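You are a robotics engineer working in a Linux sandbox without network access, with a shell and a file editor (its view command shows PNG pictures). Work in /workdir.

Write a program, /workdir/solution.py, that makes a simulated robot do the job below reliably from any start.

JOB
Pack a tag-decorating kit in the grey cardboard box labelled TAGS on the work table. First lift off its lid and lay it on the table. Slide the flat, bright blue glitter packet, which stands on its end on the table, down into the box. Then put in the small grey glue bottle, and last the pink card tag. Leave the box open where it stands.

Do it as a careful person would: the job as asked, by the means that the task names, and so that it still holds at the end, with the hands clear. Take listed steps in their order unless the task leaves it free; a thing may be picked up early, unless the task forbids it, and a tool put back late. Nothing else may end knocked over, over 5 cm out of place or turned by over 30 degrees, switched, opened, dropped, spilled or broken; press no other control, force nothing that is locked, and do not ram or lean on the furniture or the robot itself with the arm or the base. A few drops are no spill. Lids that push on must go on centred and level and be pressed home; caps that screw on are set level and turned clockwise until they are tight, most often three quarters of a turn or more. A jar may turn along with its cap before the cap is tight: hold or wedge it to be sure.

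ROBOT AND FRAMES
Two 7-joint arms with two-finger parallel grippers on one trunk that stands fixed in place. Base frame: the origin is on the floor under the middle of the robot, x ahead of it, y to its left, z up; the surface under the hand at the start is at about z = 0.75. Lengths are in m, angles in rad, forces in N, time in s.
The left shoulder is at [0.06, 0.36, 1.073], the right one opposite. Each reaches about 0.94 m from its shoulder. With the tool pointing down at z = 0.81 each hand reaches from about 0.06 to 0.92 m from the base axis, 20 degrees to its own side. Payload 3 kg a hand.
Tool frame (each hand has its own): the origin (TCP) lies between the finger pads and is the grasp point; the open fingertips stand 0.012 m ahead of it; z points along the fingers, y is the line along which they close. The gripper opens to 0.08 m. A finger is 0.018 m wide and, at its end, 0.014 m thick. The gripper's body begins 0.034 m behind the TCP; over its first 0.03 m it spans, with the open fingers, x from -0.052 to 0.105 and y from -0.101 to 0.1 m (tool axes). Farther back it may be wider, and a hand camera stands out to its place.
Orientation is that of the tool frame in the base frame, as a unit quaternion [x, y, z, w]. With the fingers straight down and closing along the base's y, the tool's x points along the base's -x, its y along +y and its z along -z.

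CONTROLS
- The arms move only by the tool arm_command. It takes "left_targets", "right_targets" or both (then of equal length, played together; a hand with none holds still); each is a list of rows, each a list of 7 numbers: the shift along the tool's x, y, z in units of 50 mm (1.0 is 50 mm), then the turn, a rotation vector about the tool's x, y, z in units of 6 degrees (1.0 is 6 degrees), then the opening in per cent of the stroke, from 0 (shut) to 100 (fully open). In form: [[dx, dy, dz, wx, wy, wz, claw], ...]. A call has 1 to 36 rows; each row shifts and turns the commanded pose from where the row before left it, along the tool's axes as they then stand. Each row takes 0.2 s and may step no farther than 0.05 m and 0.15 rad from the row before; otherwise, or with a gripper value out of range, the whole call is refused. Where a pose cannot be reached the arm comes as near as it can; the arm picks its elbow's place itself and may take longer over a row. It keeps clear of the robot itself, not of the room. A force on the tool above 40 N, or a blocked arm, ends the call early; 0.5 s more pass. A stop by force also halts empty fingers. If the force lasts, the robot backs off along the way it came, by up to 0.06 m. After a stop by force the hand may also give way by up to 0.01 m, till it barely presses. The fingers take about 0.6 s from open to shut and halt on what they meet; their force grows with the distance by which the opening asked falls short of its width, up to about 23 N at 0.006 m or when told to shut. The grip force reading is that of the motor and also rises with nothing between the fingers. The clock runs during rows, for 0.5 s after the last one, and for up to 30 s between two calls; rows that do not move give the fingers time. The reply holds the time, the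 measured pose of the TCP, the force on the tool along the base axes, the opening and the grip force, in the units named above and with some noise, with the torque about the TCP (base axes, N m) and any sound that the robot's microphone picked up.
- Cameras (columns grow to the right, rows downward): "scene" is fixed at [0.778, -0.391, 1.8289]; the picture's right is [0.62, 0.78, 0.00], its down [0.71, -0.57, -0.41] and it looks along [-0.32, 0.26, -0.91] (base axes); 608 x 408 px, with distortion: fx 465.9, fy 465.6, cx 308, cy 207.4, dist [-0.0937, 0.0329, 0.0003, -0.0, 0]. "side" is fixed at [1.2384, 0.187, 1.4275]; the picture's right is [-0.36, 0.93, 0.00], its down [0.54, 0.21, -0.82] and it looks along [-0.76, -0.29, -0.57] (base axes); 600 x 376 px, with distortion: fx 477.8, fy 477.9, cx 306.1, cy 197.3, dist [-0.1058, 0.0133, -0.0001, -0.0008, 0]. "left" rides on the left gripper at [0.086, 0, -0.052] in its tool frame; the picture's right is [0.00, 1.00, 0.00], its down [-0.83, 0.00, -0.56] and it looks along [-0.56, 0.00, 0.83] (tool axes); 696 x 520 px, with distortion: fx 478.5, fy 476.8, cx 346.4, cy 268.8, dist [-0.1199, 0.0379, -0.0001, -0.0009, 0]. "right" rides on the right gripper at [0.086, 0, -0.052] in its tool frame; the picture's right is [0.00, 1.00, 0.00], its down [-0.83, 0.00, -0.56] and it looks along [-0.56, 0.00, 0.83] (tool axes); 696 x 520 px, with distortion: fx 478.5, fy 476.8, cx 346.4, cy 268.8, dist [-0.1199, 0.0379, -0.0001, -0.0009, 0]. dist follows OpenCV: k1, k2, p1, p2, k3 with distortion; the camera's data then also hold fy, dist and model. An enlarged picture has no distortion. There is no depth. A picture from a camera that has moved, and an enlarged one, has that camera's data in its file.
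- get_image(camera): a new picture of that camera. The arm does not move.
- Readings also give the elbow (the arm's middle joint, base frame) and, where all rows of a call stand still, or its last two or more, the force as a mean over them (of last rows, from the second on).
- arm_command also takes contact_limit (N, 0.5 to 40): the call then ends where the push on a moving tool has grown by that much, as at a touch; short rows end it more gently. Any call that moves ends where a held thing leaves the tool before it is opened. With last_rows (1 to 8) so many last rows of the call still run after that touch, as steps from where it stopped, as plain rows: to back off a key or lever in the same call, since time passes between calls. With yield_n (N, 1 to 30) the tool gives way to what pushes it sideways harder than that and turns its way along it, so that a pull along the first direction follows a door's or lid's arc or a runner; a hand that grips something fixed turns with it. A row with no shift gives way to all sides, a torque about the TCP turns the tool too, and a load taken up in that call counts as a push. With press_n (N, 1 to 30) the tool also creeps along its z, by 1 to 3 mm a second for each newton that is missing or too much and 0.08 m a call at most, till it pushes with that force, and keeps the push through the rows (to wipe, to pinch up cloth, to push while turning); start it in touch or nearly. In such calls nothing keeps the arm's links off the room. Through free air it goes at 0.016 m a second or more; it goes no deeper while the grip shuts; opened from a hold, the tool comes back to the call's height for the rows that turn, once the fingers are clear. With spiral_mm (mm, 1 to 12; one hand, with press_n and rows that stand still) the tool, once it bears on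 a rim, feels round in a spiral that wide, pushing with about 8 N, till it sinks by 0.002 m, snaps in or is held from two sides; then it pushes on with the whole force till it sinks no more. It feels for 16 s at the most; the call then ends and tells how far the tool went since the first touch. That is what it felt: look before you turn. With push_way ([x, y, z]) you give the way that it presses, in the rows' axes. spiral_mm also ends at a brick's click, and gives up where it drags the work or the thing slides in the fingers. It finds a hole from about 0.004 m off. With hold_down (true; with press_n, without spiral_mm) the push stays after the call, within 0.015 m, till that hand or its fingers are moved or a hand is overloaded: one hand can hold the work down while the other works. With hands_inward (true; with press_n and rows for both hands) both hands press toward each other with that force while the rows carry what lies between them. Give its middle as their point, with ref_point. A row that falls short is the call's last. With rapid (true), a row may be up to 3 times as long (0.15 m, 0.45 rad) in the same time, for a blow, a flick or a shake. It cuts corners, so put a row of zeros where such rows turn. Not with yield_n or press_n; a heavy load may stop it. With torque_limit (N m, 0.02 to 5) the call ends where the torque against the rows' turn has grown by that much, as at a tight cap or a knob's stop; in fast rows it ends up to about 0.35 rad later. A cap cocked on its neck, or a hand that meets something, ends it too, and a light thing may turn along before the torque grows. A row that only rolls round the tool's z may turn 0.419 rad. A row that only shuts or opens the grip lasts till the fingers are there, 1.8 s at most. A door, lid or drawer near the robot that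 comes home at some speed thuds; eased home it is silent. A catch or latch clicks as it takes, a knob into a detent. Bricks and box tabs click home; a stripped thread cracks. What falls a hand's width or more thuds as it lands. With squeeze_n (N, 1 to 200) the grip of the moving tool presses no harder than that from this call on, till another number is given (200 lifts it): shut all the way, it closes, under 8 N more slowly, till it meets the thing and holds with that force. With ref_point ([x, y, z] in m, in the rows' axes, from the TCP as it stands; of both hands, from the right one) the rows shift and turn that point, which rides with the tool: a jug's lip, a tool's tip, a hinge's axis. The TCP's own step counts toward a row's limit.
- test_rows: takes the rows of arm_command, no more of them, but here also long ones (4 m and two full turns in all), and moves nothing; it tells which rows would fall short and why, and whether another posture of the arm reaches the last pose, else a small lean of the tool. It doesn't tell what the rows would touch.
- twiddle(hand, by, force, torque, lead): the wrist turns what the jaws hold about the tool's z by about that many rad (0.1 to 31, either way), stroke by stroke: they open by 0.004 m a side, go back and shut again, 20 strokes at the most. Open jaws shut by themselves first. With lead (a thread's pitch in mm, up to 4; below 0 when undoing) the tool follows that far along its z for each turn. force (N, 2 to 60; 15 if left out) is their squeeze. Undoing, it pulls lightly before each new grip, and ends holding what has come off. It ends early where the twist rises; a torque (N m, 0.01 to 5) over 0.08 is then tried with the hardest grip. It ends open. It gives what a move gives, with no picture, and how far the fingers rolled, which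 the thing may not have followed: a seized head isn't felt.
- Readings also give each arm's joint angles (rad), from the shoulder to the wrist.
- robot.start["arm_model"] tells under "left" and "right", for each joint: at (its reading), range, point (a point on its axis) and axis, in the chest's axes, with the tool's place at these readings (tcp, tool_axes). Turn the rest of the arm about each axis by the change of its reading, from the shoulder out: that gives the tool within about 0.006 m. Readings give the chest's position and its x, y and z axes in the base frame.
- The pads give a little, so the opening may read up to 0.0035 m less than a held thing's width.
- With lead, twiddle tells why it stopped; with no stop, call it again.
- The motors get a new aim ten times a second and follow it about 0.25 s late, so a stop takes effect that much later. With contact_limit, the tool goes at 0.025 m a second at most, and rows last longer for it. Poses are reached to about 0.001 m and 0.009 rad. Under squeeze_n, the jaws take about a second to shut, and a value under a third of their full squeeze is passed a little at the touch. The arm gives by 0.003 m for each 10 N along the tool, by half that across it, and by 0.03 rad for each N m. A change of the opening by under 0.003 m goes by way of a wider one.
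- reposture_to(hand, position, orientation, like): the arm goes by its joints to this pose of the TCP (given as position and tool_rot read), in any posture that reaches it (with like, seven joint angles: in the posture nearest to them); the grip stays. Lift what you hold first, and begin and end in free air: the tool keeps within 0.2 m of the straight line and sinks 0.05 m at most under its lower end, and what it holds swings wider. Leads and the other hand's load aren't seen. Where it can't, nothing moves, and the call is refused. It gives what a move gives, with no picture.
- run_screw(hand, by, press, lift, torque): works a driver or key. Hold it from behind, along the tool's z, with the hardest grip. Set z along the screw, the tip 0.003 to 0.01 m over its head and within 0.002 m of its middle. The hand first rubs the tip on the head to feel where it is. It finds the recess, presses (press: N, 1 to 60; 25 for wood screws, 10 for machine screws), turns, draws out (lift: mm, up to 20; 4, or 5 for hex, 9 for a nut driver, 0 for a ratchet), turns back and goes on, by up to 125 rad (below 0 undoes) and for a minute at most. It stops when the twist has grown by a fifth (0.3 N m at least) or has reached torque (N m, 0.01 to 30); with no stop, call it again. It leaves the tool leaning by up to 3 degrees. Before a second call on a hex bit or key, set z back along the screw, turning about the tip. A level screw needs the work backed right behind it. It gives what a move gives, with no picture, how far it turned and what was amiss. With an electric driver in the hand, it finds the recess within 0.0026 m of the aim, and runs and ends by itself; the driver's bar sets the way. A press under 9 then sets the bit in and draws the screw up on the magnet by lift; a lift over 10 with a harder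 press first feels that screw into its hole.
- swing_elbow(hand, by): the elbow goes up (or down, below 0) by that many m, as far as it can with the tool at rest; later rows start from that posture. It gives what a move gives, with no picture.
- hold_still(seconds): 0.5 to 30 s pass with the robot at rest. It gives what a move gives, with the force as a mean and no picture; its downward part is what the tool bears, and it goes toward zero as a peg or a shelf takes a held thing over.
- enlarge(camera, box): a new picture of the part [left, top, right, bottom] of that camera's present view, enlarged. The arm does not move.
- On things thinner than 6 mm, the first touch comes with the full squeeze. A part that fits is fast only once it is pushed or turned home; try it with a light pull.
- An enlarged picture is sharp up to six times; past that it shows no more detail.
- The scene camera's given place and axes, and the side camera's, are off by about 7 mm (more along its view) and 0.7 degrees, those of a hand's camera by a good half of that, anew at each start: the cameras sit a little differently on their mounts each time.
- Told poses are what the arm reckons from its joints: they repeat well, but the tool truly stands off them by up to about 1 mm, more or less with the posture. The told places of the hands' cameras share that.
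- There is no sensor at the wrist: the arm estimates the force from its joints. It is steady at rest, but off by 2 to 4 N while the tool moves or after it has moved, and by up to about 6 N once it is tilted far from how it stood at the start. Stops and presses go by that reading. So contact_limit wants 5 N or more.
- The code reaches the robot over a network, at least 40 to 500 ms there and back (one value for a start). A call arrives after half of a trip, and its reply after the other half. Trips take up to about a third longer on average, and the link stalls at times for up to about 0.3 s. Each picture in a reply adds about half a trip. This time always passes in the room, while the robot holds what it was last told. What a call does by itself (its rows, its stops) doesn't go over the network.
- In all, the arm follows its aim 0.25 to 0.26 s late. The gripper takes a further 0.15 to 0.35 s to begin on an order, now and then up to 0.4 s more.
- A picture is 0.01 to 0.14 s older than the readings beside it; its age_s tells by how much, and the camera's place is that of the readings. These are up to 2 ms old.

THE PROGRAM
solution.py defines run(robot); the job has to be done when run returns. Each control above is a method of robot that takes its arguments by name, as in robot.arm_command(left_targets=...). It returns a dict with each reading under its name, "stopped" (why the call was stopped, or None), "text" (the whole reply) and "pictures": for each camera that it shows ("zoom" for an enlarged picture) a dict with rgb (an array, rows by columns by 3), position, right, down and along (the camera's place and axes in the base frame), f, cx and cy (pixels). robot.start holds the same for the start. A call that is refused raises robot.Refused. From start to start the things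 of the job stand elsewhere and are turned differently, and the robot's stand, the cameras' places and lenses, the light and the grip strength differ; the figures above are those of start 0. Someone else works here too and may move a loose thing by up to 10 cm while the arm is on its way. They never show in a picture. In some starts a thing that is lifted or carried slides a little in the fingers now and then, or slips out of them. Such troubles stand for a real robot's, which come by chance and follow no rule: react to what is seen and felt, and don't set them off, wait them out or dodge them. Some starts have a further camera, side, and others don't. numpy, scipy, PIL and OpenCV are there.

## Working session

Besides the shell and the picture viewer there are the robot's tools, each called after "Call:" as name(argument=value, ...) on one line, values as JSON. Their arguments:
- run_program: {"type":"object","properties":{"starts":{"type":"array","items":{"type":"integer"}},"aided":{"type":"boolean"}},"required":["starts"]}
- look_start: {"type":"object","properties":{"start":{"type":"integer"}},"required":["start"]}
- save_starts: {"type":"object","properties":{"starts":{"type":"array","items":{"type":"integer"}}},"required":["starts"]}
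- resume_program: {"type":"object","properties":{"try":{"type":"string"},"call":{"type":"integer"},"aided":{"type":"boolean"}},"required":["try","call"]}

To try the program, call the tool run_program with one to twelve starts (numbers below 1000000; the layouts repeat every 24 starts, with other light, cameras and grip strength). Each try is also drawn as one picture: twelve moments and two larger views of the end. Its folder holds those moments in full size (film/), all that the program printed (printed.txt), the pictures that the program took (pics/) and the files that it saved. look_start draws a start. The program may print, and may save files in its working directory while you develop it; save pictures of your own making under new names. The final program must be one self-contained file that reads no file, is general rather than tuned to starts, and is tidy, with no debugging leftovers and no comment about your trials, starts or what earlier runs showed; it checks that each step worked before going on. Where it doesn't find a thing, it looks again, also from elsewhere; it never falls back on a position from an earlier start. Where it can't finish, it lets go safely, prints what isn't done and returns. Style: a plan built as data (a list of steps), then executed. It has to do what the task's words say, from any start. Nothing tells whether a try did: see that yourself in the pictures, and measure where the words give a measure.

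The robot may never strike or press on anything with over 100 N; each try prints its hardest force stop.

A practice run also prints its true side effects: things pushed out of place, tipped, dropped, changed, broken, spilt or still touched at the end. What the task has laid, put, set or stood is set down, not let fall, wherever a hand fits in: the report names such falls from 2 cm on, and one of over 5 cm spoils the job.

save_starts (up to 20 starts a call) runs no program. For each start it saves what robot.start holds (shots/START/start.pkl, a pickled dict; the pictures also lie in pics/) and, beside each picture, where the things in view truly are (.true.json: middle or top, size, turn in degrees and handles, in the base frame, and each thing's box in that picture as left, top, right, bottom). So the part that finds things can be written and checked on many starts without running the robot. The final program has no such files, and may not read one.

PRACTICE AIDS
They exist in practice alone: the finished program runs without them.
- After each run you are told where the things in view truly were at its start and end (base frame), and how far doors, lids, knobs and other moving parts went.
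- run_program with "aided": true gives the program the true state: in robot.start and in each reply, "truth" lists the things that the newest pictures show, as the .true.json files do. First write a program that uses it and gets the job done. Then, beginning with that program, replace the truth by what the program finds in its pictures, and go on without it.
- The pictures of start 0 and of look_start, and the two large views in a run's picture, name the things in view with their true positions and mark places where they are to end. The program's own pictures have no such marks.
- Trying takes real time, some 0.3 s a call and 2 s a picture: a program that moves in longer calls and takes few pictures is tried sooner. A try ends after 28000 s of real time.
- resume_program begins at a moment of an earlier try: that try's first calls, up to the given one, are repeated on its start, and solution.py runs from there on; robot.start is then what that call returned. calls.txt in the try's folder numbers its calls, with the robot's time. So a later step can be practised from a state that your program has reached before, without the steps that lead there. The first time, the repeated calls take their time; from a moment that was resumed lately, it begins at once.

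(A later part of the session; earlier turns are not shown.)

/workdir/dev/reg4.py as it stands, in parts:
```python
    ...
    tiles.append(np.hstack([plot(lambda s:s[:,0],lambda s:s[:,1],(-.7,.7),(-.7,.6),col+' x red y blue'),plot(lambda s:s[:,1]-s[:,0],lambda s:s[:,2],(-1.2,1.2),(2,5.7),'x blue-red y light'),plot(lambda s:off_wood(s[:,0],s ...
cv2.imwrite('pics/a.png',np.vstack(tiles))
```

View /workdir/runs/049_start189/film.png

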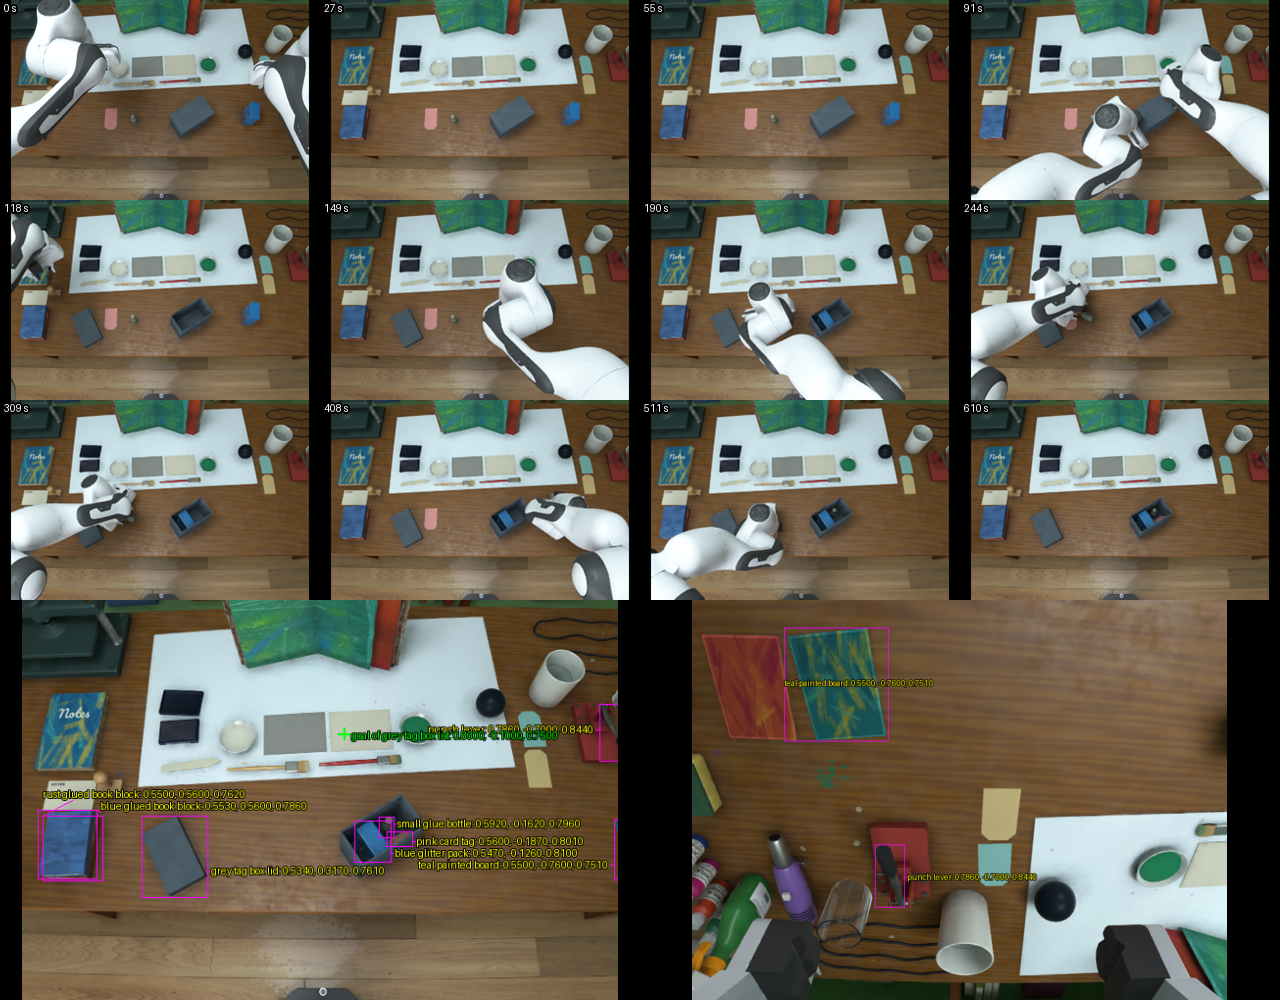

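Call:
run_program(starts=[196,197,198,223,200,201,202,203,204,205,206,207])

```text
start 196: the program ran to its end; ended at 419 s after 178 calls; force stops 0; side effects: none; picture: runs/050_start196/film.png
truly, at the start (base frame, m): grey tag box lid middle [0.57, -0.245, 0.882], turned -133.0 degrees; work table top [0.83, -0.05, 0.75], turned -90.0 degrees; blue glitter pack middle [0.45, -0.265, 0.806], turned 91.0 degrees; small glue bottle middle [0.516, -0.055, 0.792], turned -157.0 degrees; pink card tag middle [0.625, 0.166, 0.75], turned -27.0 degrees; grey tag box middle [0.57, -0.245, 0.82], turned -133.0 degrees
truly, at the end (base frame, m): grey tag box lid middle [0.53, 0.32, 0.761], turned 180.0 degrees; work table top [0.83, -0.05, 0.75], turned -90.0 degrees; blue glitter pack middle [0.587, -0.229, 0.81], turned -44.0 degrees; small glue bottle middle [0.536, -0.256, 0.796], turned -60.0 degrees; pink card tag middle [0.543, -0.27, 0.803], turned -134.0 degrees; blue glued book block middle [0.553, 0.61, 0.786], turned 3.0 degrees; rust glued book block middle [0.55, 0.61, 0.762], turned 0.0 degrees; teal painted board middle [0.55, -0.71, 0.751], turned -86.0 degrees; punch lever middle [0.786, -0.65, 0.844], turned to -0.0 degrees (shut 0.0, open 13.0); rubber stamp middle [0.705, 0.545, 0.789], turned -90.0 degrees
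truly, parts that move: punch lever turns from 0 (shut) to 13 (open) degrees: -0 at the start, -0 to -0 on the way, -0 at the end; punch pin slides from 0 (shut) to 9 (open) mm: 0 at the start, 0 to 0 on the way, 0 at the end; left table drawer slides from 0 (shut) to 320 (open) mm: 0 at the start, 0 to 0 on the way, 0 at the end
Done: find the things on the table
Done: lay the lid on the table
Done: slide the glitter packet into the box
Done: put the glue bottle into the box
Done: put the card tag into the box

start 197: the program ran to its end; ended at 353 s after 155 calls; force stops 0; side effects: none; picture: runs/050_start197/film.png
truly, at the start (base frame, m): grey tag box lid middle [0.493, -0.083, 0.882], turned -160.0 degrees; work table top [0.83, -0.05, 0.75], turned -90.0 degrees; blue glitter pack middle [0.633, -0.278, 0.806], turned -122.0 degrees; small glue bottle middle [0.654, 0.082, 0.792], turned 65.0 degrees; pink card tag middle [0.463, 0.251, 0.75], turned 9.0 degrees; grey tag box middle [0.493, -0.083, 0.82], turned -160.0 degrees
truly, at the end (base frame, m): grey tag box lid middle [0.608, 0.3, 0.761], turned 135.0 degrees; work table top [0.83, -0.05, 0.75], turned -90.0 degrees; blue glitter pack middle [0.513, -0.075, 0.81], turned -69.0 degrees; small glue bottle middle [0.469, -0.113, 0.796], turned 17.0 degrees; pink card tag middle [0.461, -0.1, 0.803], turned -159.0 degrees; blue glued book block middle [0.553, 0.61, 0.786], turned 3.0 degrees; rust glued book block middle [0.55, 0.61, 0.762], turned 0.0 degrees; teal painted board middle [0.55, -0.71, 0.751], turned -86.0 degrees; punch lever middle [0.786, -0.65, 0.844], turned to -0.0 degrees (shut 0.0, open 13.0); rubber stamp middle [0.705, 0.545, 0.789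], turned -90.0 degrees
truly, parts that move: punch lever turns from 0 (shut) to 13 (open) degrees: -0 at the start, -0 to -0 on the way, -0 at the end; wide green page turns from 156 (shut) to 15 (open) degrees: 15 at the start, 15 to 15 on the way, 15 at the end; magenta doily page turns from 155 (shut) to 13 (open) degrees: 13.3 at the start, 13.3 to 13.3 on the way, 13.3 at the end; narrow green page turns from 159 (shut) to 18 (open) degrees: 159 at the start, 159 to 159 on the way, 159 at the end
Done: find the things on the table
Done: lay the lid on the table
Done: slide the glitter packet into the box
Done: put the glue bottle into the box
Done: put the card tag into the box

start 198: the program ran to its end; ended at 408 s after 163 calls; force stops 0; side effects: none; picture: runs/050_start198/film.png
truly, at the start (base frame, m): grey tag box lid middle [0.501, -0.105, 0.882], turned -105.0 degrees; work table top [0.83, -0.1, 0.75], turned -90.0 degrees; blue glitter pack middle [0.467, -0.246, 0.806], turned 46.0 degrees; small glue bottle middle [0.519, 0.216, 0.792], turned 29.0 degrees; pink card tag middle [0.563, 0.022, 0.75], turned 105.0 degrees; bone folder middle [0.76, 0.301, 0.756], turned -82.0 degrees; wooden paste brush middle [0.75, 0.11, 0.758], turned -88.0 degrees; paste dish middle [0.83, 0.19, 0.762], turned -90.0 degrees; ink pad middle [0.85, 0.34, 0.76], turned -87.0 degrees; rubber stamp middle [0.705, 0.495, 0.789], turned -90.0 degrees
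truly, at the end (base frame, m): grey tag box lid middle [0.631, 0.22, 0.761], turned -105.0 degrees; work table top [0.83, -0.1, 0.75], turned -90.0 degrees; blue glitter pack middle [0.496, -0.125, 0.81], turned -15.0 degrees; small glue bottle middle [0.529, -0.077, 0.796], turned 36.0 degrees; pink card tag middle [0.515, -0.071, 0.803], turned 75.0 degrees; blue glued book block middle [0.553, 0.56, 0.786], turned 3.0 degrees; rust glued book block middle [0.55, 0.56, 0.762], turned 0.0 degrees; punch lever middle [0.786, -0.7, 0.844], turned to -0.0 degrees (shut 0.0, open 13.0)
truly, parts that move: punch lever turns from 0 (shut) to 13 (open) degrees: -0 at the start, -0 to -0 on the way, -0 at the end; journal front cover turns from 90 (shut) to 0 (open) degrees: 88.7 at the start, 88.7 to 88.7 on the way, 88.7 at the end; cream journal page turns from 89 (shut) to 5 (open) degrees: 88.9 at the start, 88.9 to 88.9 on the way, 88.9 at the end; left table drawer slides from 0 (shut) to 320 (open) mm: 0 at the start, 0 to 0 on the way, 0 at the end
Done: find the things on the table
Done: lay the lid on the table
Done: slide the glitter packet into the box
Done: put the glue bottle into the box
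Done: put the card tag into the box

start 223: the program ran to its end; ended at 405 s after 158 calls; force stops 0; side effects: none; picture: runs/050_start223/film.png
truly, at the start (base frame, m): grey tag box lid middle [0.577, -0.128, 0.882], turned 59.0 degrees; work table top [0.88, -0.05, 0.75], turned -90.0 degrees; blue glitter pack middle [0.71, -0.402, 0.806], turned -9.0 degrees; small glue bottle middle [0.589, 0.126, 0.792], turned -148.0 degrees; pink card tag middle [0.622, 0.258, 0.75], turned -142.0 degrees; grey tag box middle [0.577, -0.128, 0.82], turned 59.0 degrees
truly, at the end (base frame, m): grey tag box lid middle [0.719, -0.103, 0.761], turned 90.0 degrees; work table top [0.88, -0.05, 0.75], turned -90.0 degrees; blue glitter pack middle [0.585, -0.111, 0.81], turned 149.0 degrees; small glue bottle middle [0.547, -0.148, 0.796], turned -161.0 degrees; pink card tag middle [0.575, -0.172, 0.801], turned -121.0 degrees; blue glued book block middle [0.603, 0.61, 0.786], turned 3.0 degrees; rust glued book block middle [0.6, 0.61, 0.762], turned 0.0 degrees; teal painted board middle [0.6, -0.71, 0.751], turned -86.0 degrees
truly, parts that move: punch lever turns from 0 (shut) to 13 (open) degrees: -0 at the start, -0 to -0 on the way, -0 at the end; green fold-out flap turns from 0 (shut) to 180 (open) degrees: 0 at the start, 0 to 0 on the way, 0 at the end; red orange flap turns from 0 (shut) to 180 (open) degrees: 0 at the start, 0 to 0 on the way, 0 at the end; rust orange flap turns from 0 (shut) to 180 (open) degrees: 0 at the start, 0 to 0 on the way, 0 at the end; pink and orange flap turns from 0 (shut) to 180 (open) degrees: 0 at the start, 0 to 0 on the way, 0 at the end; punch pin slides from 0 (shut) to 9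 (open) mm: 0 at the start, 0 to 0 on the way, 0 at the end; left table drawer slides from 0 (shut) to 320 (open) mm: 0 at the start, 0 to 0 on the way, 0 at the end
Done: find the things on the table
Done: lay the lid on the table
Done: slide the glitter packet into the box
Done: put the glue bottle into the box
Done: put the card tag into the box

start 200: the program ran to its end; ended at 519 s after 224 calls; force stops 0; side effects: none; picture: runs/050_start200/film.png
truly, at the start (base frame, m): grey tag box lid middle [0.671, 0.011, 0.882], turned 106.0 degrees; work table top [0.88, -0.05, 0.75], turned -90.0 degrees; blue glitter pack middle [0.506, -0.596, 0.806], turned 102.0 degrees; small glue bottle middle [0.515, 0.046, 0.792], turned -5.0 degrees; pink card tag middle [0.6, 0.227, 0.75], turned 130.0 degrees
truly, at the end (base frame, m): grey tag box lid middle [0.578, -0.3, 0.761], turned 105.0 degrees; work table top [0.88, -0.05, 0.75], turned -90.0 degrees; blue glitter pack middle [0.676, -0.008, 0.81], turned -163.0 degrees; small glue bottle middle [0.645, 0.039, 0.796], turned -30.0 degrees; pink card tag middle [0.658, 0.045, 0.803], turned 106.0 degrees; blue glued book block middle [0.603, 0.61, 0.786], turned 3.0 degrees; rust glued book block middle [0.6, 0.61, 0.762], turned 0.0 degrees; teal painted board middle [0.6, -0.71, 0.751], turned -86.0 degrees
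truly, parts that move: green fold-out flap turns from 0 (shut) to 180 (open) degrees: 0 at the start, 0 to 0 on the way, 0 at the end; punch lever turns from 0 (shut) to 13 (open) degrees: -0 at the start, -0 to -0 on the way, -0 at the end; pink and orange flap turns from 0 (shut) to 180 (open) degrees: 0 at the start, 0 to 0 on the way, 0 at the end; rust orange flap turns from 0 (shut) to 180 (open) degrees: 0 at the start, 0 to 0 on the way, 0 at the end; red orange flap turns from 0 (shut) to 180 (open) degrees: 0 at the start, 0 to 0 on the way, 0 at the end; left table drawer slides from 0 (shut) to 320 (open) mm: 0 at the start, 0 to 0 on the way, 0 at the end
Done: find the things on the table
Done: lay the lid on the table
Trouble: stopped in row 5 (right hand): the held thing left the tool; the commanded pose is now the measured one
Done: slide the glitter packet into the box
Done: put the glue bottle into the box
Trouble: stopped in row 10 (right hand): the held thing left the tool; the commanded pose is now the measured one
Done: put the card tag into the box

start 201: the program ran to its end; ended at 387 s after 166 calls; force stops 0; side effects: none; picture: runs/050_start201/film.png
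truly, at the start (base frame, m): grey tag box lid middle [0.477, -0.242, 0.882], turned 155.0 degrees; work table top [0.78, -0.05, 0.75], turned -90.0 degrees; blue glitter pack middle [0.471, -0.415, 0.806], turned -13.0 degrees; small glue bottle middle [0.375, 0.258, 0.792], turned 25.0 degrees; pink card tag middle [0.413, 0.076, 0.75], turned 115.0 degrees; grey tag box middle [0.477, -0.242, 0.82], turned 155.0 degrees; wooden paste brush middle [0.7, 0.16, 0.758], turned -88.0 degrees; red flat brush middle [0.714, -0.06, 0.758], turned -86.0 degrees; grey cover board middle [0.795, 0.1, 0.754], turned -87.0 degrees
truly, at the end (base frame, m): grey tag box lid middle [0.54, 0.219, 0.761], turned 150.0 degrees; work table top [0.78, -0.05, 0.75], turned -90.0 degrees; blue glitter pack middle [0.461, -0.231, 0.81], turned 66.0 degrees; grey box top [0.478, -0.241, 0.754], turned 156.0 degrees; small glue bottle middle [0.501, -0.269, 0.796], turned 52.0 degrees; pink card tag middle [0.508, -0.257, 0.804], turned -24.0 degrees; blue glued book block middle [0.503, 0.61, 0.786], turned 3.0 degrees; punch lever middle [0.736, -0.65, 0.844], turned to -0.0 degrees (shut 0.0, open 13.0); rust glued book block middle [0.5, 0.61, 0.762], turned 0.0 degrees; rubber stamp middle [0.655, 0.545, 0.789], turned -90.0 degrees; teal painted board middle [0.5, -0.71, 0.751], turned -86.0 degrees; index card middle [0.635, 0.65, 0.75], turned -90.0 degrees
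truly, parts that move: punch lever turns from 0 (shut) to 13 (open) degrees: -0 at the start, -0 to -0 on the way, -0 at the end; left table drawer slides from 0 (shut) to 320 (open) mm: 0 at the start, 0 to 0 on the way, 0 at the end
Done: find the things on the table
Done: lay the lid on the table
Done: slide the glitter packet into the box
Done: put the glue bottle into the box
Done: put the card tag into the box

start 202: the program ran to its end; ended at 377 s after 151 calls; force stops 0; side effects: none; picture: runs/050_start202/film.png
truly, at the start (base frame, m): grey tag box lid middle [0.478, -0.109, 0.882], turned -126.0 degrees; work table top [0.78, -0.05, 0.75], turned -90.0 degrees; blue glitter pack middle [0.594, -0.376, 0.806], turned 179.0 degrees; small glue bottle middle [0.596, 0.107, 0.792], turned -103.0 degrees; pink card tag middle [0.458, 0.14, 0.75], turned -28.0 degrees; grey tag box middle [0.478, -0.109, 0.82], turned -126.0 degrees; wooden paste brush middle [0.7, 0.16, 0.758], turned -88.0 degrees
truly, at the end (base frame, m): grey tag box lid middle [0.521, 0.34, 0.761], turned -150.0 degrees; work table top [0.78, -0.05, 0.75], turned -90.0 degrees; blue glitter pack middle [0.491, -0.094, 0.81], turned -36.0 degrees; small glue bottle middle [0.473, -0.149, 0.796], turned -115.0 degrees; pink card tag middle [0.44, -0.126, 0.801], turned -127.0 degrees; blue glued book block middle [0.503, 0.61, 0.786], turned 3.0 degrees; punch lever middle [0.736, -0.65, 0.844], turned to -0.0 degrees (shut 0.0, open 13.0); rust glued book block middle [0.5, 0.61, 0.762], turned 0.0 degrees; rubber stamp middle [0.655, 0.545, 0.789], turned -90.0 degrees; teal painted board middle [0.5, -0.71, 0.751], turned -86.0 degrees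; index card middle [0.635, 0.65, 0.75], turned -90.0 degrees
truly, parts that move: punch lever turns from 0 (shut) to 13 (open) degrees: -0 at the start, -0 to -0 on the way, -0 at the end; punch pin slides from 0 (shut) to 9 (open) mm: 0 at the start, 0 to 0 on the way, 0 at the end; wide green page turns from 156 (shut) to 15 (open) degrees: 15 at the start, 15 to 15 on the way, 15 at the end; journal front cover turns from 90 (shut) to 0 (open) degrees: 88.7 at the start, 88.7 to 88.7 on the way, 88.7 at the end; journal back cover turns from 90 (shut) to 180 (open) degrees: 89.7 at the start, 89.7 to 89.7 on the way, 89.7 at the end; cream journal page turns from 89 (shut) to 5 (open) degrees: 88.9 at the start, 88.9 to 88.9 on the way, 88.9 at the end; left table drawer slides from 0 (shut) to 320 (open) mm: 0 at the start, 0 to 0 on the way, 0 at the end
Done: find the things on the table
Done: lay the lid on the table
Done: slide the glitter packet into the box
Done: put the glue bottle into the box
Done: put the card tag into the box

start 203: the program ran to its end; ended at 399 s after 158 calls; force stops 0; side effects: none; picture: runs/050_start203/film.png
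truly, at the start (base frame, m): grey tag box lid middle [0.501, -0.313, 0.882], turned 42.0 degrees; work table top [0.83, -0.1, 0.75], turned -90.0 degrees; blue glitter pack middle [0.639, -0.291, 0.806], turned 7.0 degrees; small glue bottle middle [0.516, 0.227, 0.792], turned -74.0 degrees; pink card tag middle [0.609, 0.109, 0.75], turned 33.0 degrees; grey tag box middle [0.501, -0.313, 0.82], turned 42.0 degrees
truly, at the end (base frame, m): grey tag box lid middle [0.528, -0.06, 0.761], turned 60.0 degrees; work table top [0.83, -0.1, 0.75], turned -90.0 degrees; blue glitter pack middle [0.517, -0.298, 0.81], turned -47.0 degrees; small glue bottle middle [0.464, -0.321, 0.796], turned 33.0 degrees; pink card tag middle [0.489, -0.354, 0.801], turned 42.0 degrees; blue glued book block middle [0.553, 0.56, 0.786], turned 3.0 degrees; rust glued book block middle [0.55, 0.56, 0.762], turned 0.0 degrees; punch lever middle [0.786, -0.7, 0.844], turned to -0.0 degrees (shut 0.0, open 13.0)
truly, parts that move: punch lever turns from 0 (shut) to 13 (open) degrees: -0 at the start, -0 to -0 on the way, -0 at the end; wide green page turns from 156 (shut) to 15 (open) degrees: 15 at the start, 15 to 15 on the way, 15 at the end; pink and orange flap turns from 0 (shut) to 180 (open) degrees: 0 at the start, 0 to 0 on the way, 0 at the end; rust orange flap turns from 0 (shut) to 180 (open) degrees: 0 at the start, 0 to 0 on the way, 0 at the end; green fold-out flap turns from 0 (shut) to 180 (open) degrees: 0 at the start, 0 to 0 on the way, 0 at the end; red orange flap turns from 0 (shut) to 180 (open) degrees: 0 at the start, 0 to 0 on the way, 0 at the end; left table drawer slides from 0 (shut) to 320 (open) mm: 0 at the start, 0 to 0 on the way, 0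 at the end
Done: find the things on the table
Done: lay the lid on the table
Done: slide the glitter packet into the box
Done: put the glue bottle into the box
Done: put the card tag into the box

start 204: the program ran to its end; ended at 972 s after 390 calls; force stops 0; side effects: none; picture: runs/050_start204/film.png
truly, at the start (base frame, m): grey tag box lid middle [0.578, -0.222, 0.882], turned 33.0 degrees; work table top [0.83, -0.1, 0.75], turned -90.0 degrees; blue glitter pack middle [0.553, -0.368, 0.806], turned -94.0 degrees; small glue bottle middle [0.457, 0.115, 0.792], turned -100.0 degrees; pink card tag middle [0.514, -0.084, 0.75], turned 171.0 degrees; grey tag box middle [0.578, -0.222, 0.82], turned 33.0 degrees; wooden paste brush middle [0.75, 0.11, 0.758], turned -88.0 degrees
truly, at the end (base frame, m): grey tag box lid middle [0.611, 0.24, 0.761], turned 0.0 degrees; work table top [0.83, -0.1, 0.75], turned -90.0 degrees; blue glitter pack middle [0.597, -0.211, 0.81], turned -56.0 degrees; small glue bottle middle [0.561, -0.257, 0.796], turned -118.0 degrees; pink card tag middle [0.538, -0.224, 0.801], turned 34.0 degrees; blue glued book block middle [0.553, 0.56, 0.786], turned 3.0 degrees; rust glued book block middle [0.55, 0.56, 0.762], turned 0.0 degrees; punch lever middle [0.786, -0.7, 0.844], turned to -0.0 degrees (shut 0.0, open 13.0)
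truly, parts that move: punch lever turns from 0 (shut) to 13 (open) degrees: -0 at the start, -0 to -0 on the way, -0 at the end; pink and orange flap turns from 0 (shut) to 180 (open) degrees: 0 at the start, 0 to 0 on the way, 0 at the end; rust orange flap turns from 0 (shut) to 180 (open) degrees: 0 at the start, 0 to 0 on the way, 0 at the end; punch pin slides from 0 (shut) to 9 (open) mm: 0 at the start, 0 to 0 on the way, 0 at the end; left table drawer slides from 0 (shut) to 320 (open) mm: 0 at the start, 0 to 0 on the way, 0 at the end
Done: find the things on the table
Done: lay the lid on the table
Done: slide the glitter packet into the box
Trouble: stopped in row 1 (right hand): the held thing left the tool; the commanded pose is now the measured one
Trouble: stopped in row 12 (right hand): the held thing left the tool; the commanded pose is now the measured one
Trouble: stopped in row 1 (left hand): the held thing left the tool; the commanded pose is now the measured one
Trouble: stopped in row 1 (right hand): the held thing left the tool; the commanded pose is now the measured one
Done: put the glue bottle into the box
Trouble: the tag is not in the fingers
Done: put the card tag into the box

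start 205: the program ran to its end; ended at 364 s after 156 calls; force stops 0; side effects: none; picture: runs/050_start205/film.png
truly, at the start (base frame, m): grey tag box lid middle [0.685, -0.374, 0.882], turned 112.0 degrees; work table top [0.88, -0.05, 0.75], turned -90.0 degrees; blue glitter pack middle [0.496, -0.487, 0.806], turned 21.0 degrees; small glue bottle middle [0.688, -0.054, 0.792], turned 149.0 degrees; pink card tag middle [0.722, 0.155, 0.75], turned 0.0 degrees; grey tag box middle [0.685, -0.374, 0.82], turned 112.0 degrees; wooden paste brush middle [0.8, 0.16, 0.758], turned -88.0 degrees; red flat brush middle [0.814, -0.06, 0.758], turned -86.0 degrees
truly, at the end (base frame, m): grey tag box lid middle [0.558, -0.037, 0.761], turned 90.0 degrees; work table top [0.88, -0.05, 0.75], turned -90.0 degrees; blue glitter pack middle [0.676, -0.352, 0.81], turned 21.0 degrees; small glue bottle middle [0.715, -0.396, 0.796], turned 150.0 degrees; pink card tag middle [0.701, -0.402, 0.803], turned -69.0 degrees; blue glued book block middle [0.603, 0.61, 0.786], turned 3.0 degrees; rust glued book block middle [0.6, 0.61, 0.762], turned 0.0 degrees; teal painted board middle [0.6, -0.71, 0.751], turned -86.0 degrees
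truly, parts that move: wide green page turns from 156 (shut) to 15 (open) degrees: 15 at the start, 15 to 15 on the way, 15 at the end; magenta doily page turns from 155 (shut) to 13 (open) degrees: 13.3 at the start, 13.3 to 13.3 on the way, 13.3 at the end; title page turns from 154 (shut) to 12 (open) degrees: 11.5 at the start, 11.5 to 11.5 on the way, 11.5 at the end; punch lever turns from 0 (shut) to 13 (open) degrees: -0 at the start, -0 to -0 on the way, -0 at the end; punch pin slides from 0 (shut) to 9 (open) mm: 0 at the start, 0 to 0 on the way, 0 at the end; rust orange flap turns from 0 (shut) to 180 (open) degrees: 0 at the start, 0 to 0 on the way, 0 at the end; green fold-out flap turns from 0 (shut) to 180 (open) degrees: 0 at the start, 0 to 0 on the way, 0 at the end; pink and orange flap turns from 0 (shut) to 180 (open) degrees: 0 at the start, 0 to 0 on the way, 0 at the end
Done: find the things on the table
Done: lay the lid on the table
Done: slide the glitter packet into the box
Done: put the glue bottle into the box
Done: put the card tag into the box

start 206: the program ran to its end; ended at 522 s after 207 calls; force stops 0; side effects: none; picture: runs/050_start206/film.png
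truly, at the start (base frame, m): grey tag box lid middle [0.545, -0.052, 0.882], turned 166.0 degrees; work table top [0.83, -0.05, 0.75], turned -90.0 degrees; blue glitter pack middle [0.505, -0.185, 0.806], turned 139.0 degrees; small glue bottle middle [0.571, 0.271, 0.792], turned -43.0 degrees; pink card tag middle [0.477, 0.159, 0.75], turned 115.0 degrees; grey tag box middle [0.545, -0.052, 0.82], turned 166.0 degrees; red flat brush middle [0.764, -0.06, 0.758], turned -86.0 degrees; green paint dish middle [0.85, -0.2, 0.762], turned -90.0 degrees
truly, at the end (base frame, m): grey tag box lid middle [0.527, -0.372, 0.761], turned -129.0 degrees; work table top [0.83, -0.05, 0.75], turned -90.0 degrees; blue glitter pack middle [0.523, -0.046, 0.81], turned -104.0 degrees; small glue bottle middle [0.581, -0.043, 0.796], turned -147.0 degrees; pink card tag middle [0.574, -0.081, 0.801], turned -14.0 degrees; blue glued book block middle [0.553, 0.61, 0.786], turned 3.0 degrees; rust glued book block middle [0.55, 0.61, 0.762], turned 0.0 degrees; teal painted board middle [0.55, -0.71, 0.751], turned -86.0 degrees; punch lever middle [0.786, -0.65, 0.844], turned to -0.0 degrees (shut 0.0, open 13.0); rubber stamp middle [0.705, 0.545, 0.789], turned -90.0 degrees
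truly, parts that move: punch lever turns from 0 (shut) to 13 (open) degrees: -0 at the start, -0 to -0 on the way, -0 at the end; punch pin slides from 0 (shut) to 9 (open) mm: 0 at the start, 0 to 0 on the way, 0 at the end
Done: find the things on the table
Done: lay the lid on the table
Trouble: stopped in row 6 (left hand): the held thing left the tool; the commanded pose is now the measured one
Trouble: the glitter packet cannot be grasped where it is
Done: slide the glitter packet into the box
Done: put the glue bottle into the box
Done: put the card tag into the box

start 207: the program ran to its end; ended at 646 s after 277 calls; force stops 0; side effects: none; picture: runs/050_start207/film.png
truly, at the start (base frame, m): grey tag box lid middle [0.535, -0.339, 0.882], turned 97.0 degrees; work table top [0.78, -0.1, 0.75], turned -90.0 degrees; blue glitter pack middle [0.414, -0.459, 0.806], turned -159.0 degrees; small glue bottle middle [0.521, -0.036, 0.792], turned 110.0 degrees; pink card tag middle [0.42, 0.249, 0.75], turned -180.0 degrees; grey tag box middle [0.535, -0.339, 0.82], turned 97.0 degrees
truly, at the end (base frame, m): grey tag box lid middle [0.561, 0.24, 0.761], turned 89.0 degrees; work table top [0.78, -0.1, 0.75], turned -90.0 degrees; blue glitter pack middle [0.539, -0.359, 0.81], turned -173.0 degrees; grey box top [0.535, -0.339, 0.754], turned 97.0 degrees; small glue bottle middle [0.55, -0.304, 0.796], turned 17.0 degrees; pink card tag middle [0.51, -0.303, 0.801], turned -83.0 degrees; blue glued book block middle [0.503, 0.56, 0.786], turned 3.0 degrees; rust glued book block middle [0.5, 0.56, 0.762], turned 0.0 degrees; punch lever middle [0.736, -0.7, 0.844], turned to -0.0 degrees (shut 0.0, open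 13.0); rubber stamp middle [0.655, 0.495, 0.789], turned -90.0 degrees; index card middle [0.635, 0.6, 0.75], turned -90.0 degrees; grey tag box middle [0.535, -0.339, 0.82], turned 97.0 degrees; teal painted board middle [0.5, -0.76, 0.751], turned -86.0 degrees
truly, parts that move: punch lever turns from 0 (shut) to 13 (open) degrees: -0 at the start, -0 to -0 on the way, -0 at the end; journal front cover turns from 90 (shut) to 0 (open) degrees: 88.7 at the start, 88.7 to 88.7 on the way, 88.7 at the end; rust orange flap turns from 0 (shut) to 180 (open) degrees: 0 at the start, 0 to 0 on the way, 0 at the end; pink and orange flap turns from 0 (shut) to 180 (open) degrees: 0 at the start, 0 to 0 on the way, 0 at the end; red orange flap turns from 0 (shut) to 180 (open) degrees: 0 at the start, 0 to 0 on the way, 0 at the end; left table drawer slides from 0 (shut) to 320 (open) mm: 0 at the start, 0 to 0 on the way, 0 at the end
Done: find the things on the table
Done: lay the lid on the table
Done: slide the glitter packet into the box
Trouble: stopped in row 11 (right hand): the held thing left the tool; the commanded pose is now the measured one
Trouble: stopped in row 1 (right hand): the held thing left the tool; the commanded pose is now the measured one
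Trouble: stopped in row 1 (right hand): the held thing left the tool; the commanded pose is now the measured one
Done: put the glue bottle into the box
Done: put the card tag into the box
```

```bash
cd /workdir && python3 - <<'E'
import numpy as np
R={196:((.57,-.245,-133),(.587,-.229),(.536,-.256),(.543,-.27)),197:((.493,-.083,-160),(.513,-.075),(.469,-.113),(.461,-.1)),198:((.501,-.105,-105),(.496,-.125),(.529,-.077),(.515,-.071)),223:((.577,-.128,59),(.585,-.111),(.547,-.148),(.575,-.172)),200:((.671,.011,106),(.676,-.008),(.645,.039),(.658,.045)),201:((.477,-.242,155),(.461,-.231),(.501,-.269),(.508,-.257)),202:((.478,-.109,-126),(.491,-.094),(.473,-.149),(.44,-.126)),203:((.501,-.313,42),(.517,-.298),(.464,-.321),(.489,-.354)),204:((.578,-.222,33),(.597,-.211),(.561,-.257),(.538,-.224)),205:((.685,-.374,112),(.676,-.352),(.715,-.396),(.701,-.402)),206:((.545,-.052,166),(.523,-.046),(.581,-.043),(.574,-.081)),207:((.535,-.339,97),(.539,-.359),(.55,-.304),(.51,-.303))}
for k,(b,*t) in R.items():
    a=np.radians(b[2]); M=np.array([[np.cos(a),np.sin(a)],[-np.sin(a),np.cos(a)]]); L=[(M@(np.array(p)-b[:2])*1000).round() for p in t]
    print(k,*L,all(abs(l[0])<72 and abs(l[1])<38 for l in L))
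import cv2,glob
ims=[]
for d in sorted(glob.glob('runs/049_start*')+glob.glob('runs/050_start*')):
    im=cv2.imread(sorted(glob.glob(d+'/film/11_*.png'))[0]); h,w=im.shape[:2]
    im=cv2.resize(im[int(h*.35):int(h*.85)],(420,140)); cv2.putText(im,d[-3:],(2,14),0,.5,(0,255,255),1); ims.append(im)
cv2.imwrite('pics/a.png',np.vstack([np.hstack(ims[i:i+3]) for i in range(0,24,3)]))
E
cmp solution.py runs/050_start207/solution.py && echo same; grep -c "held thing left\|not in the fingers" runs/049*/printed.txt runs/050*/printed.txt | grep -v ":0"
```

```text
196 [-23.   2.] [ 31. -17.] [37. -3.] True
197 [-22.  -1.] [33. 20.] [36.  5.] True
198 [21.  0.] [-34.  20.] [-36.   5.] True
223 [19.  2.] [-33.  15.] [-39. -21.] True
200 [-20.   0.] [34. 17.] [36.  3.] True
201 [19. -3.] [-33.  14.] [-34.   0.] True
202 [-20.   2.] [35. 19.] [ 36. -21.] True
203 [22.  0.] [-33.  19.] [-36. -22.] True
204 [22. -1.] [-33. -20.] [-35.  20.] True
205 [24.  0.] [-32. -20.] [-32.  -4.] True
206 [23. -0.] [-33. -17.] [-35.  21.] True
207 [-20.  -2.] [ 33. -19.] [39. 20.] True
same
runs/049_start185/printed.txt:2
runs/049_start187/printed.txt:2
runs/049_start189/printed.txt:3
runs/049_start190/printed.txt:1
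runs/049_start195/printed.txt:1
runs/050_start200/printed.txt:2
runs/050_start204/printed.txt:5
runs/050_start206/printed.txt:1
runs/050_start207/printed.txt:3
```

View /workdir/pics/a.png

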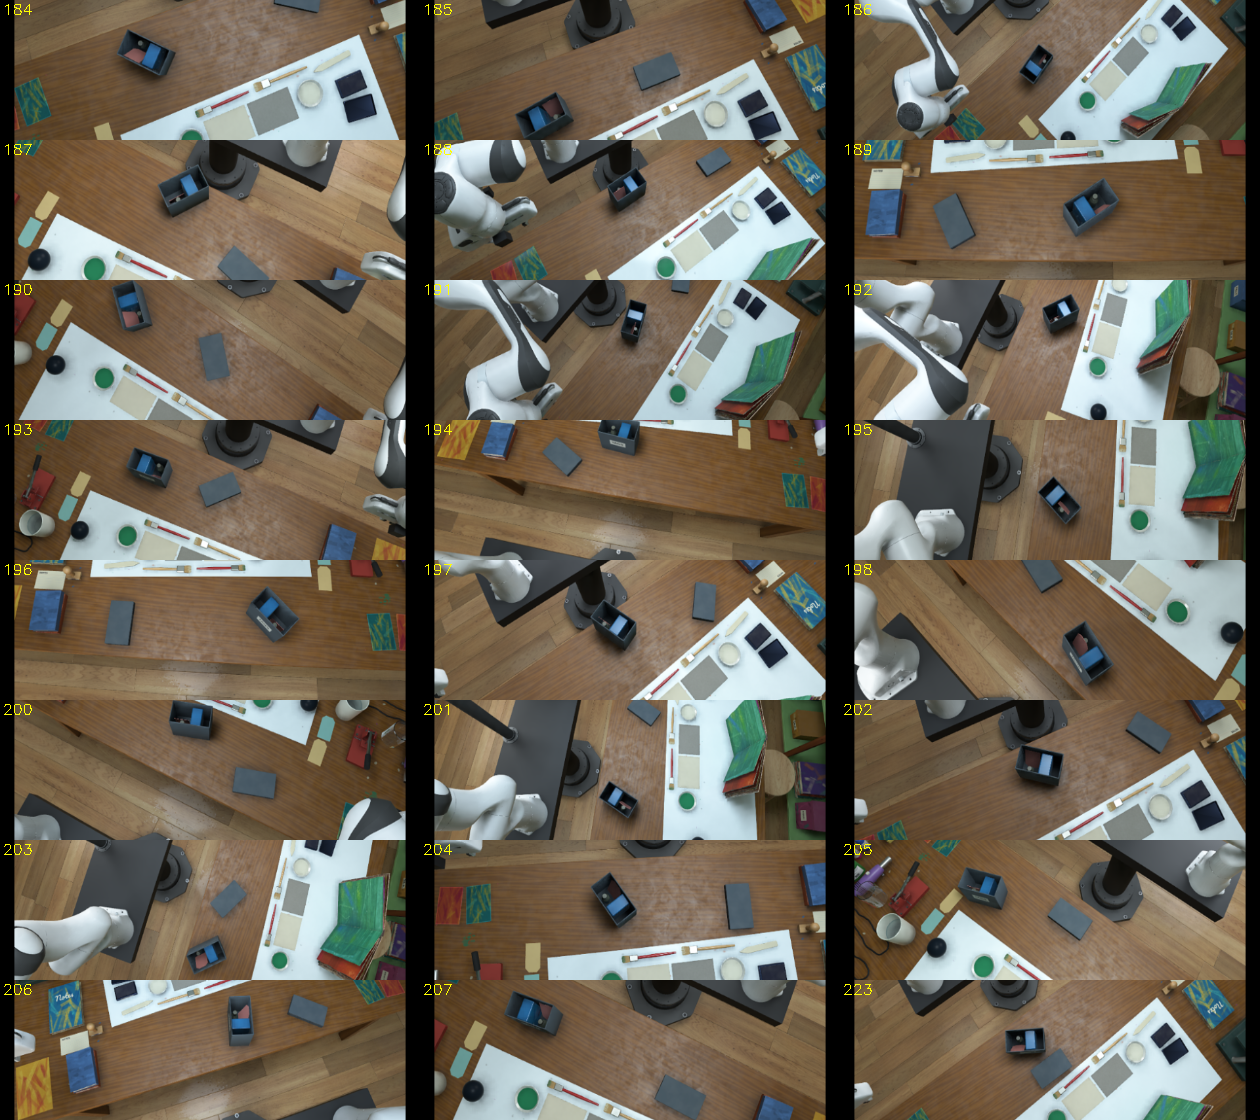

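View /workdir/runs/050_start206/film.png

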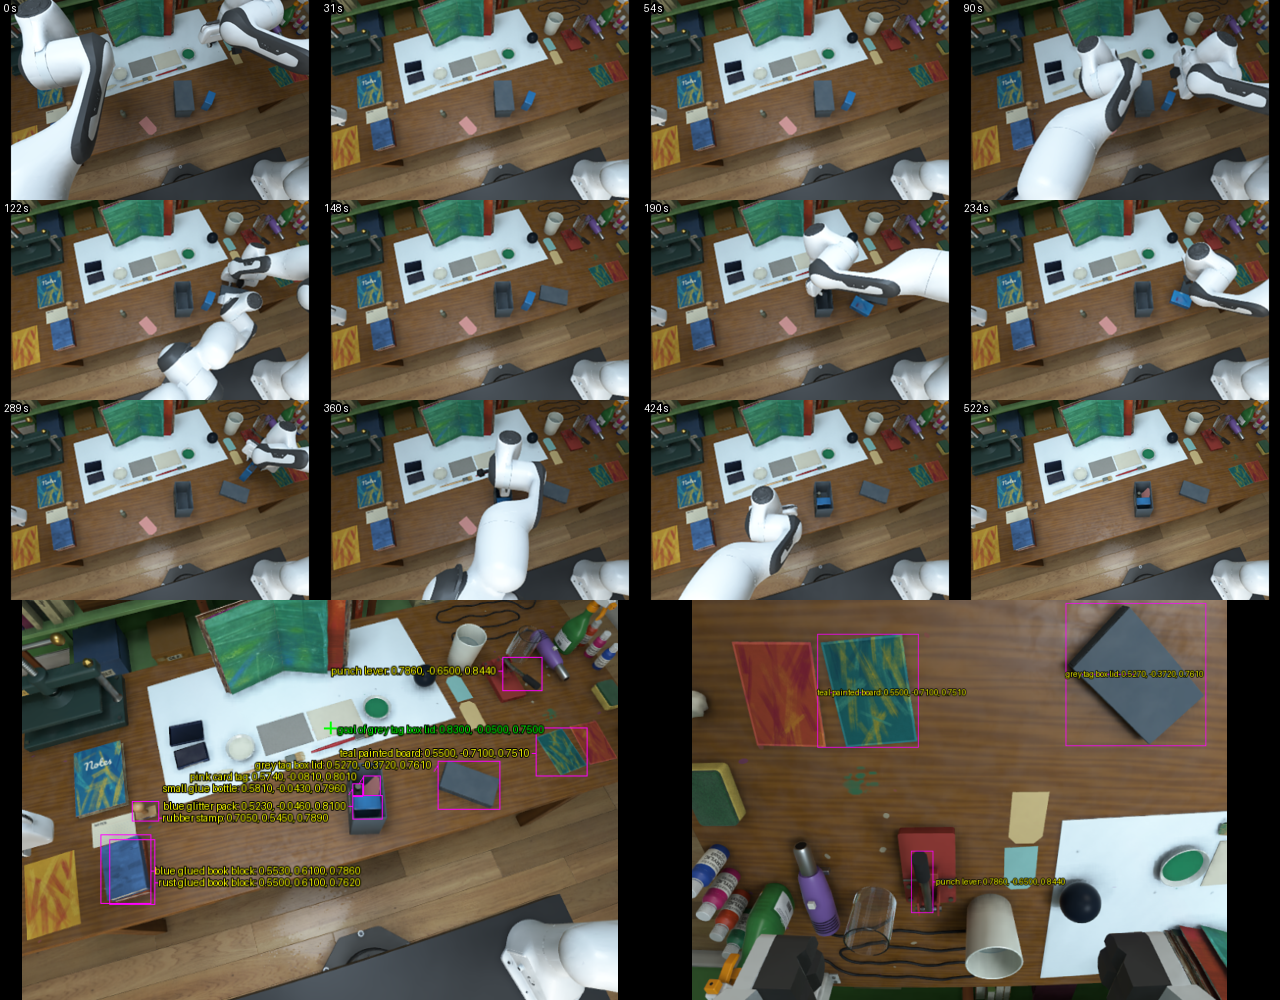

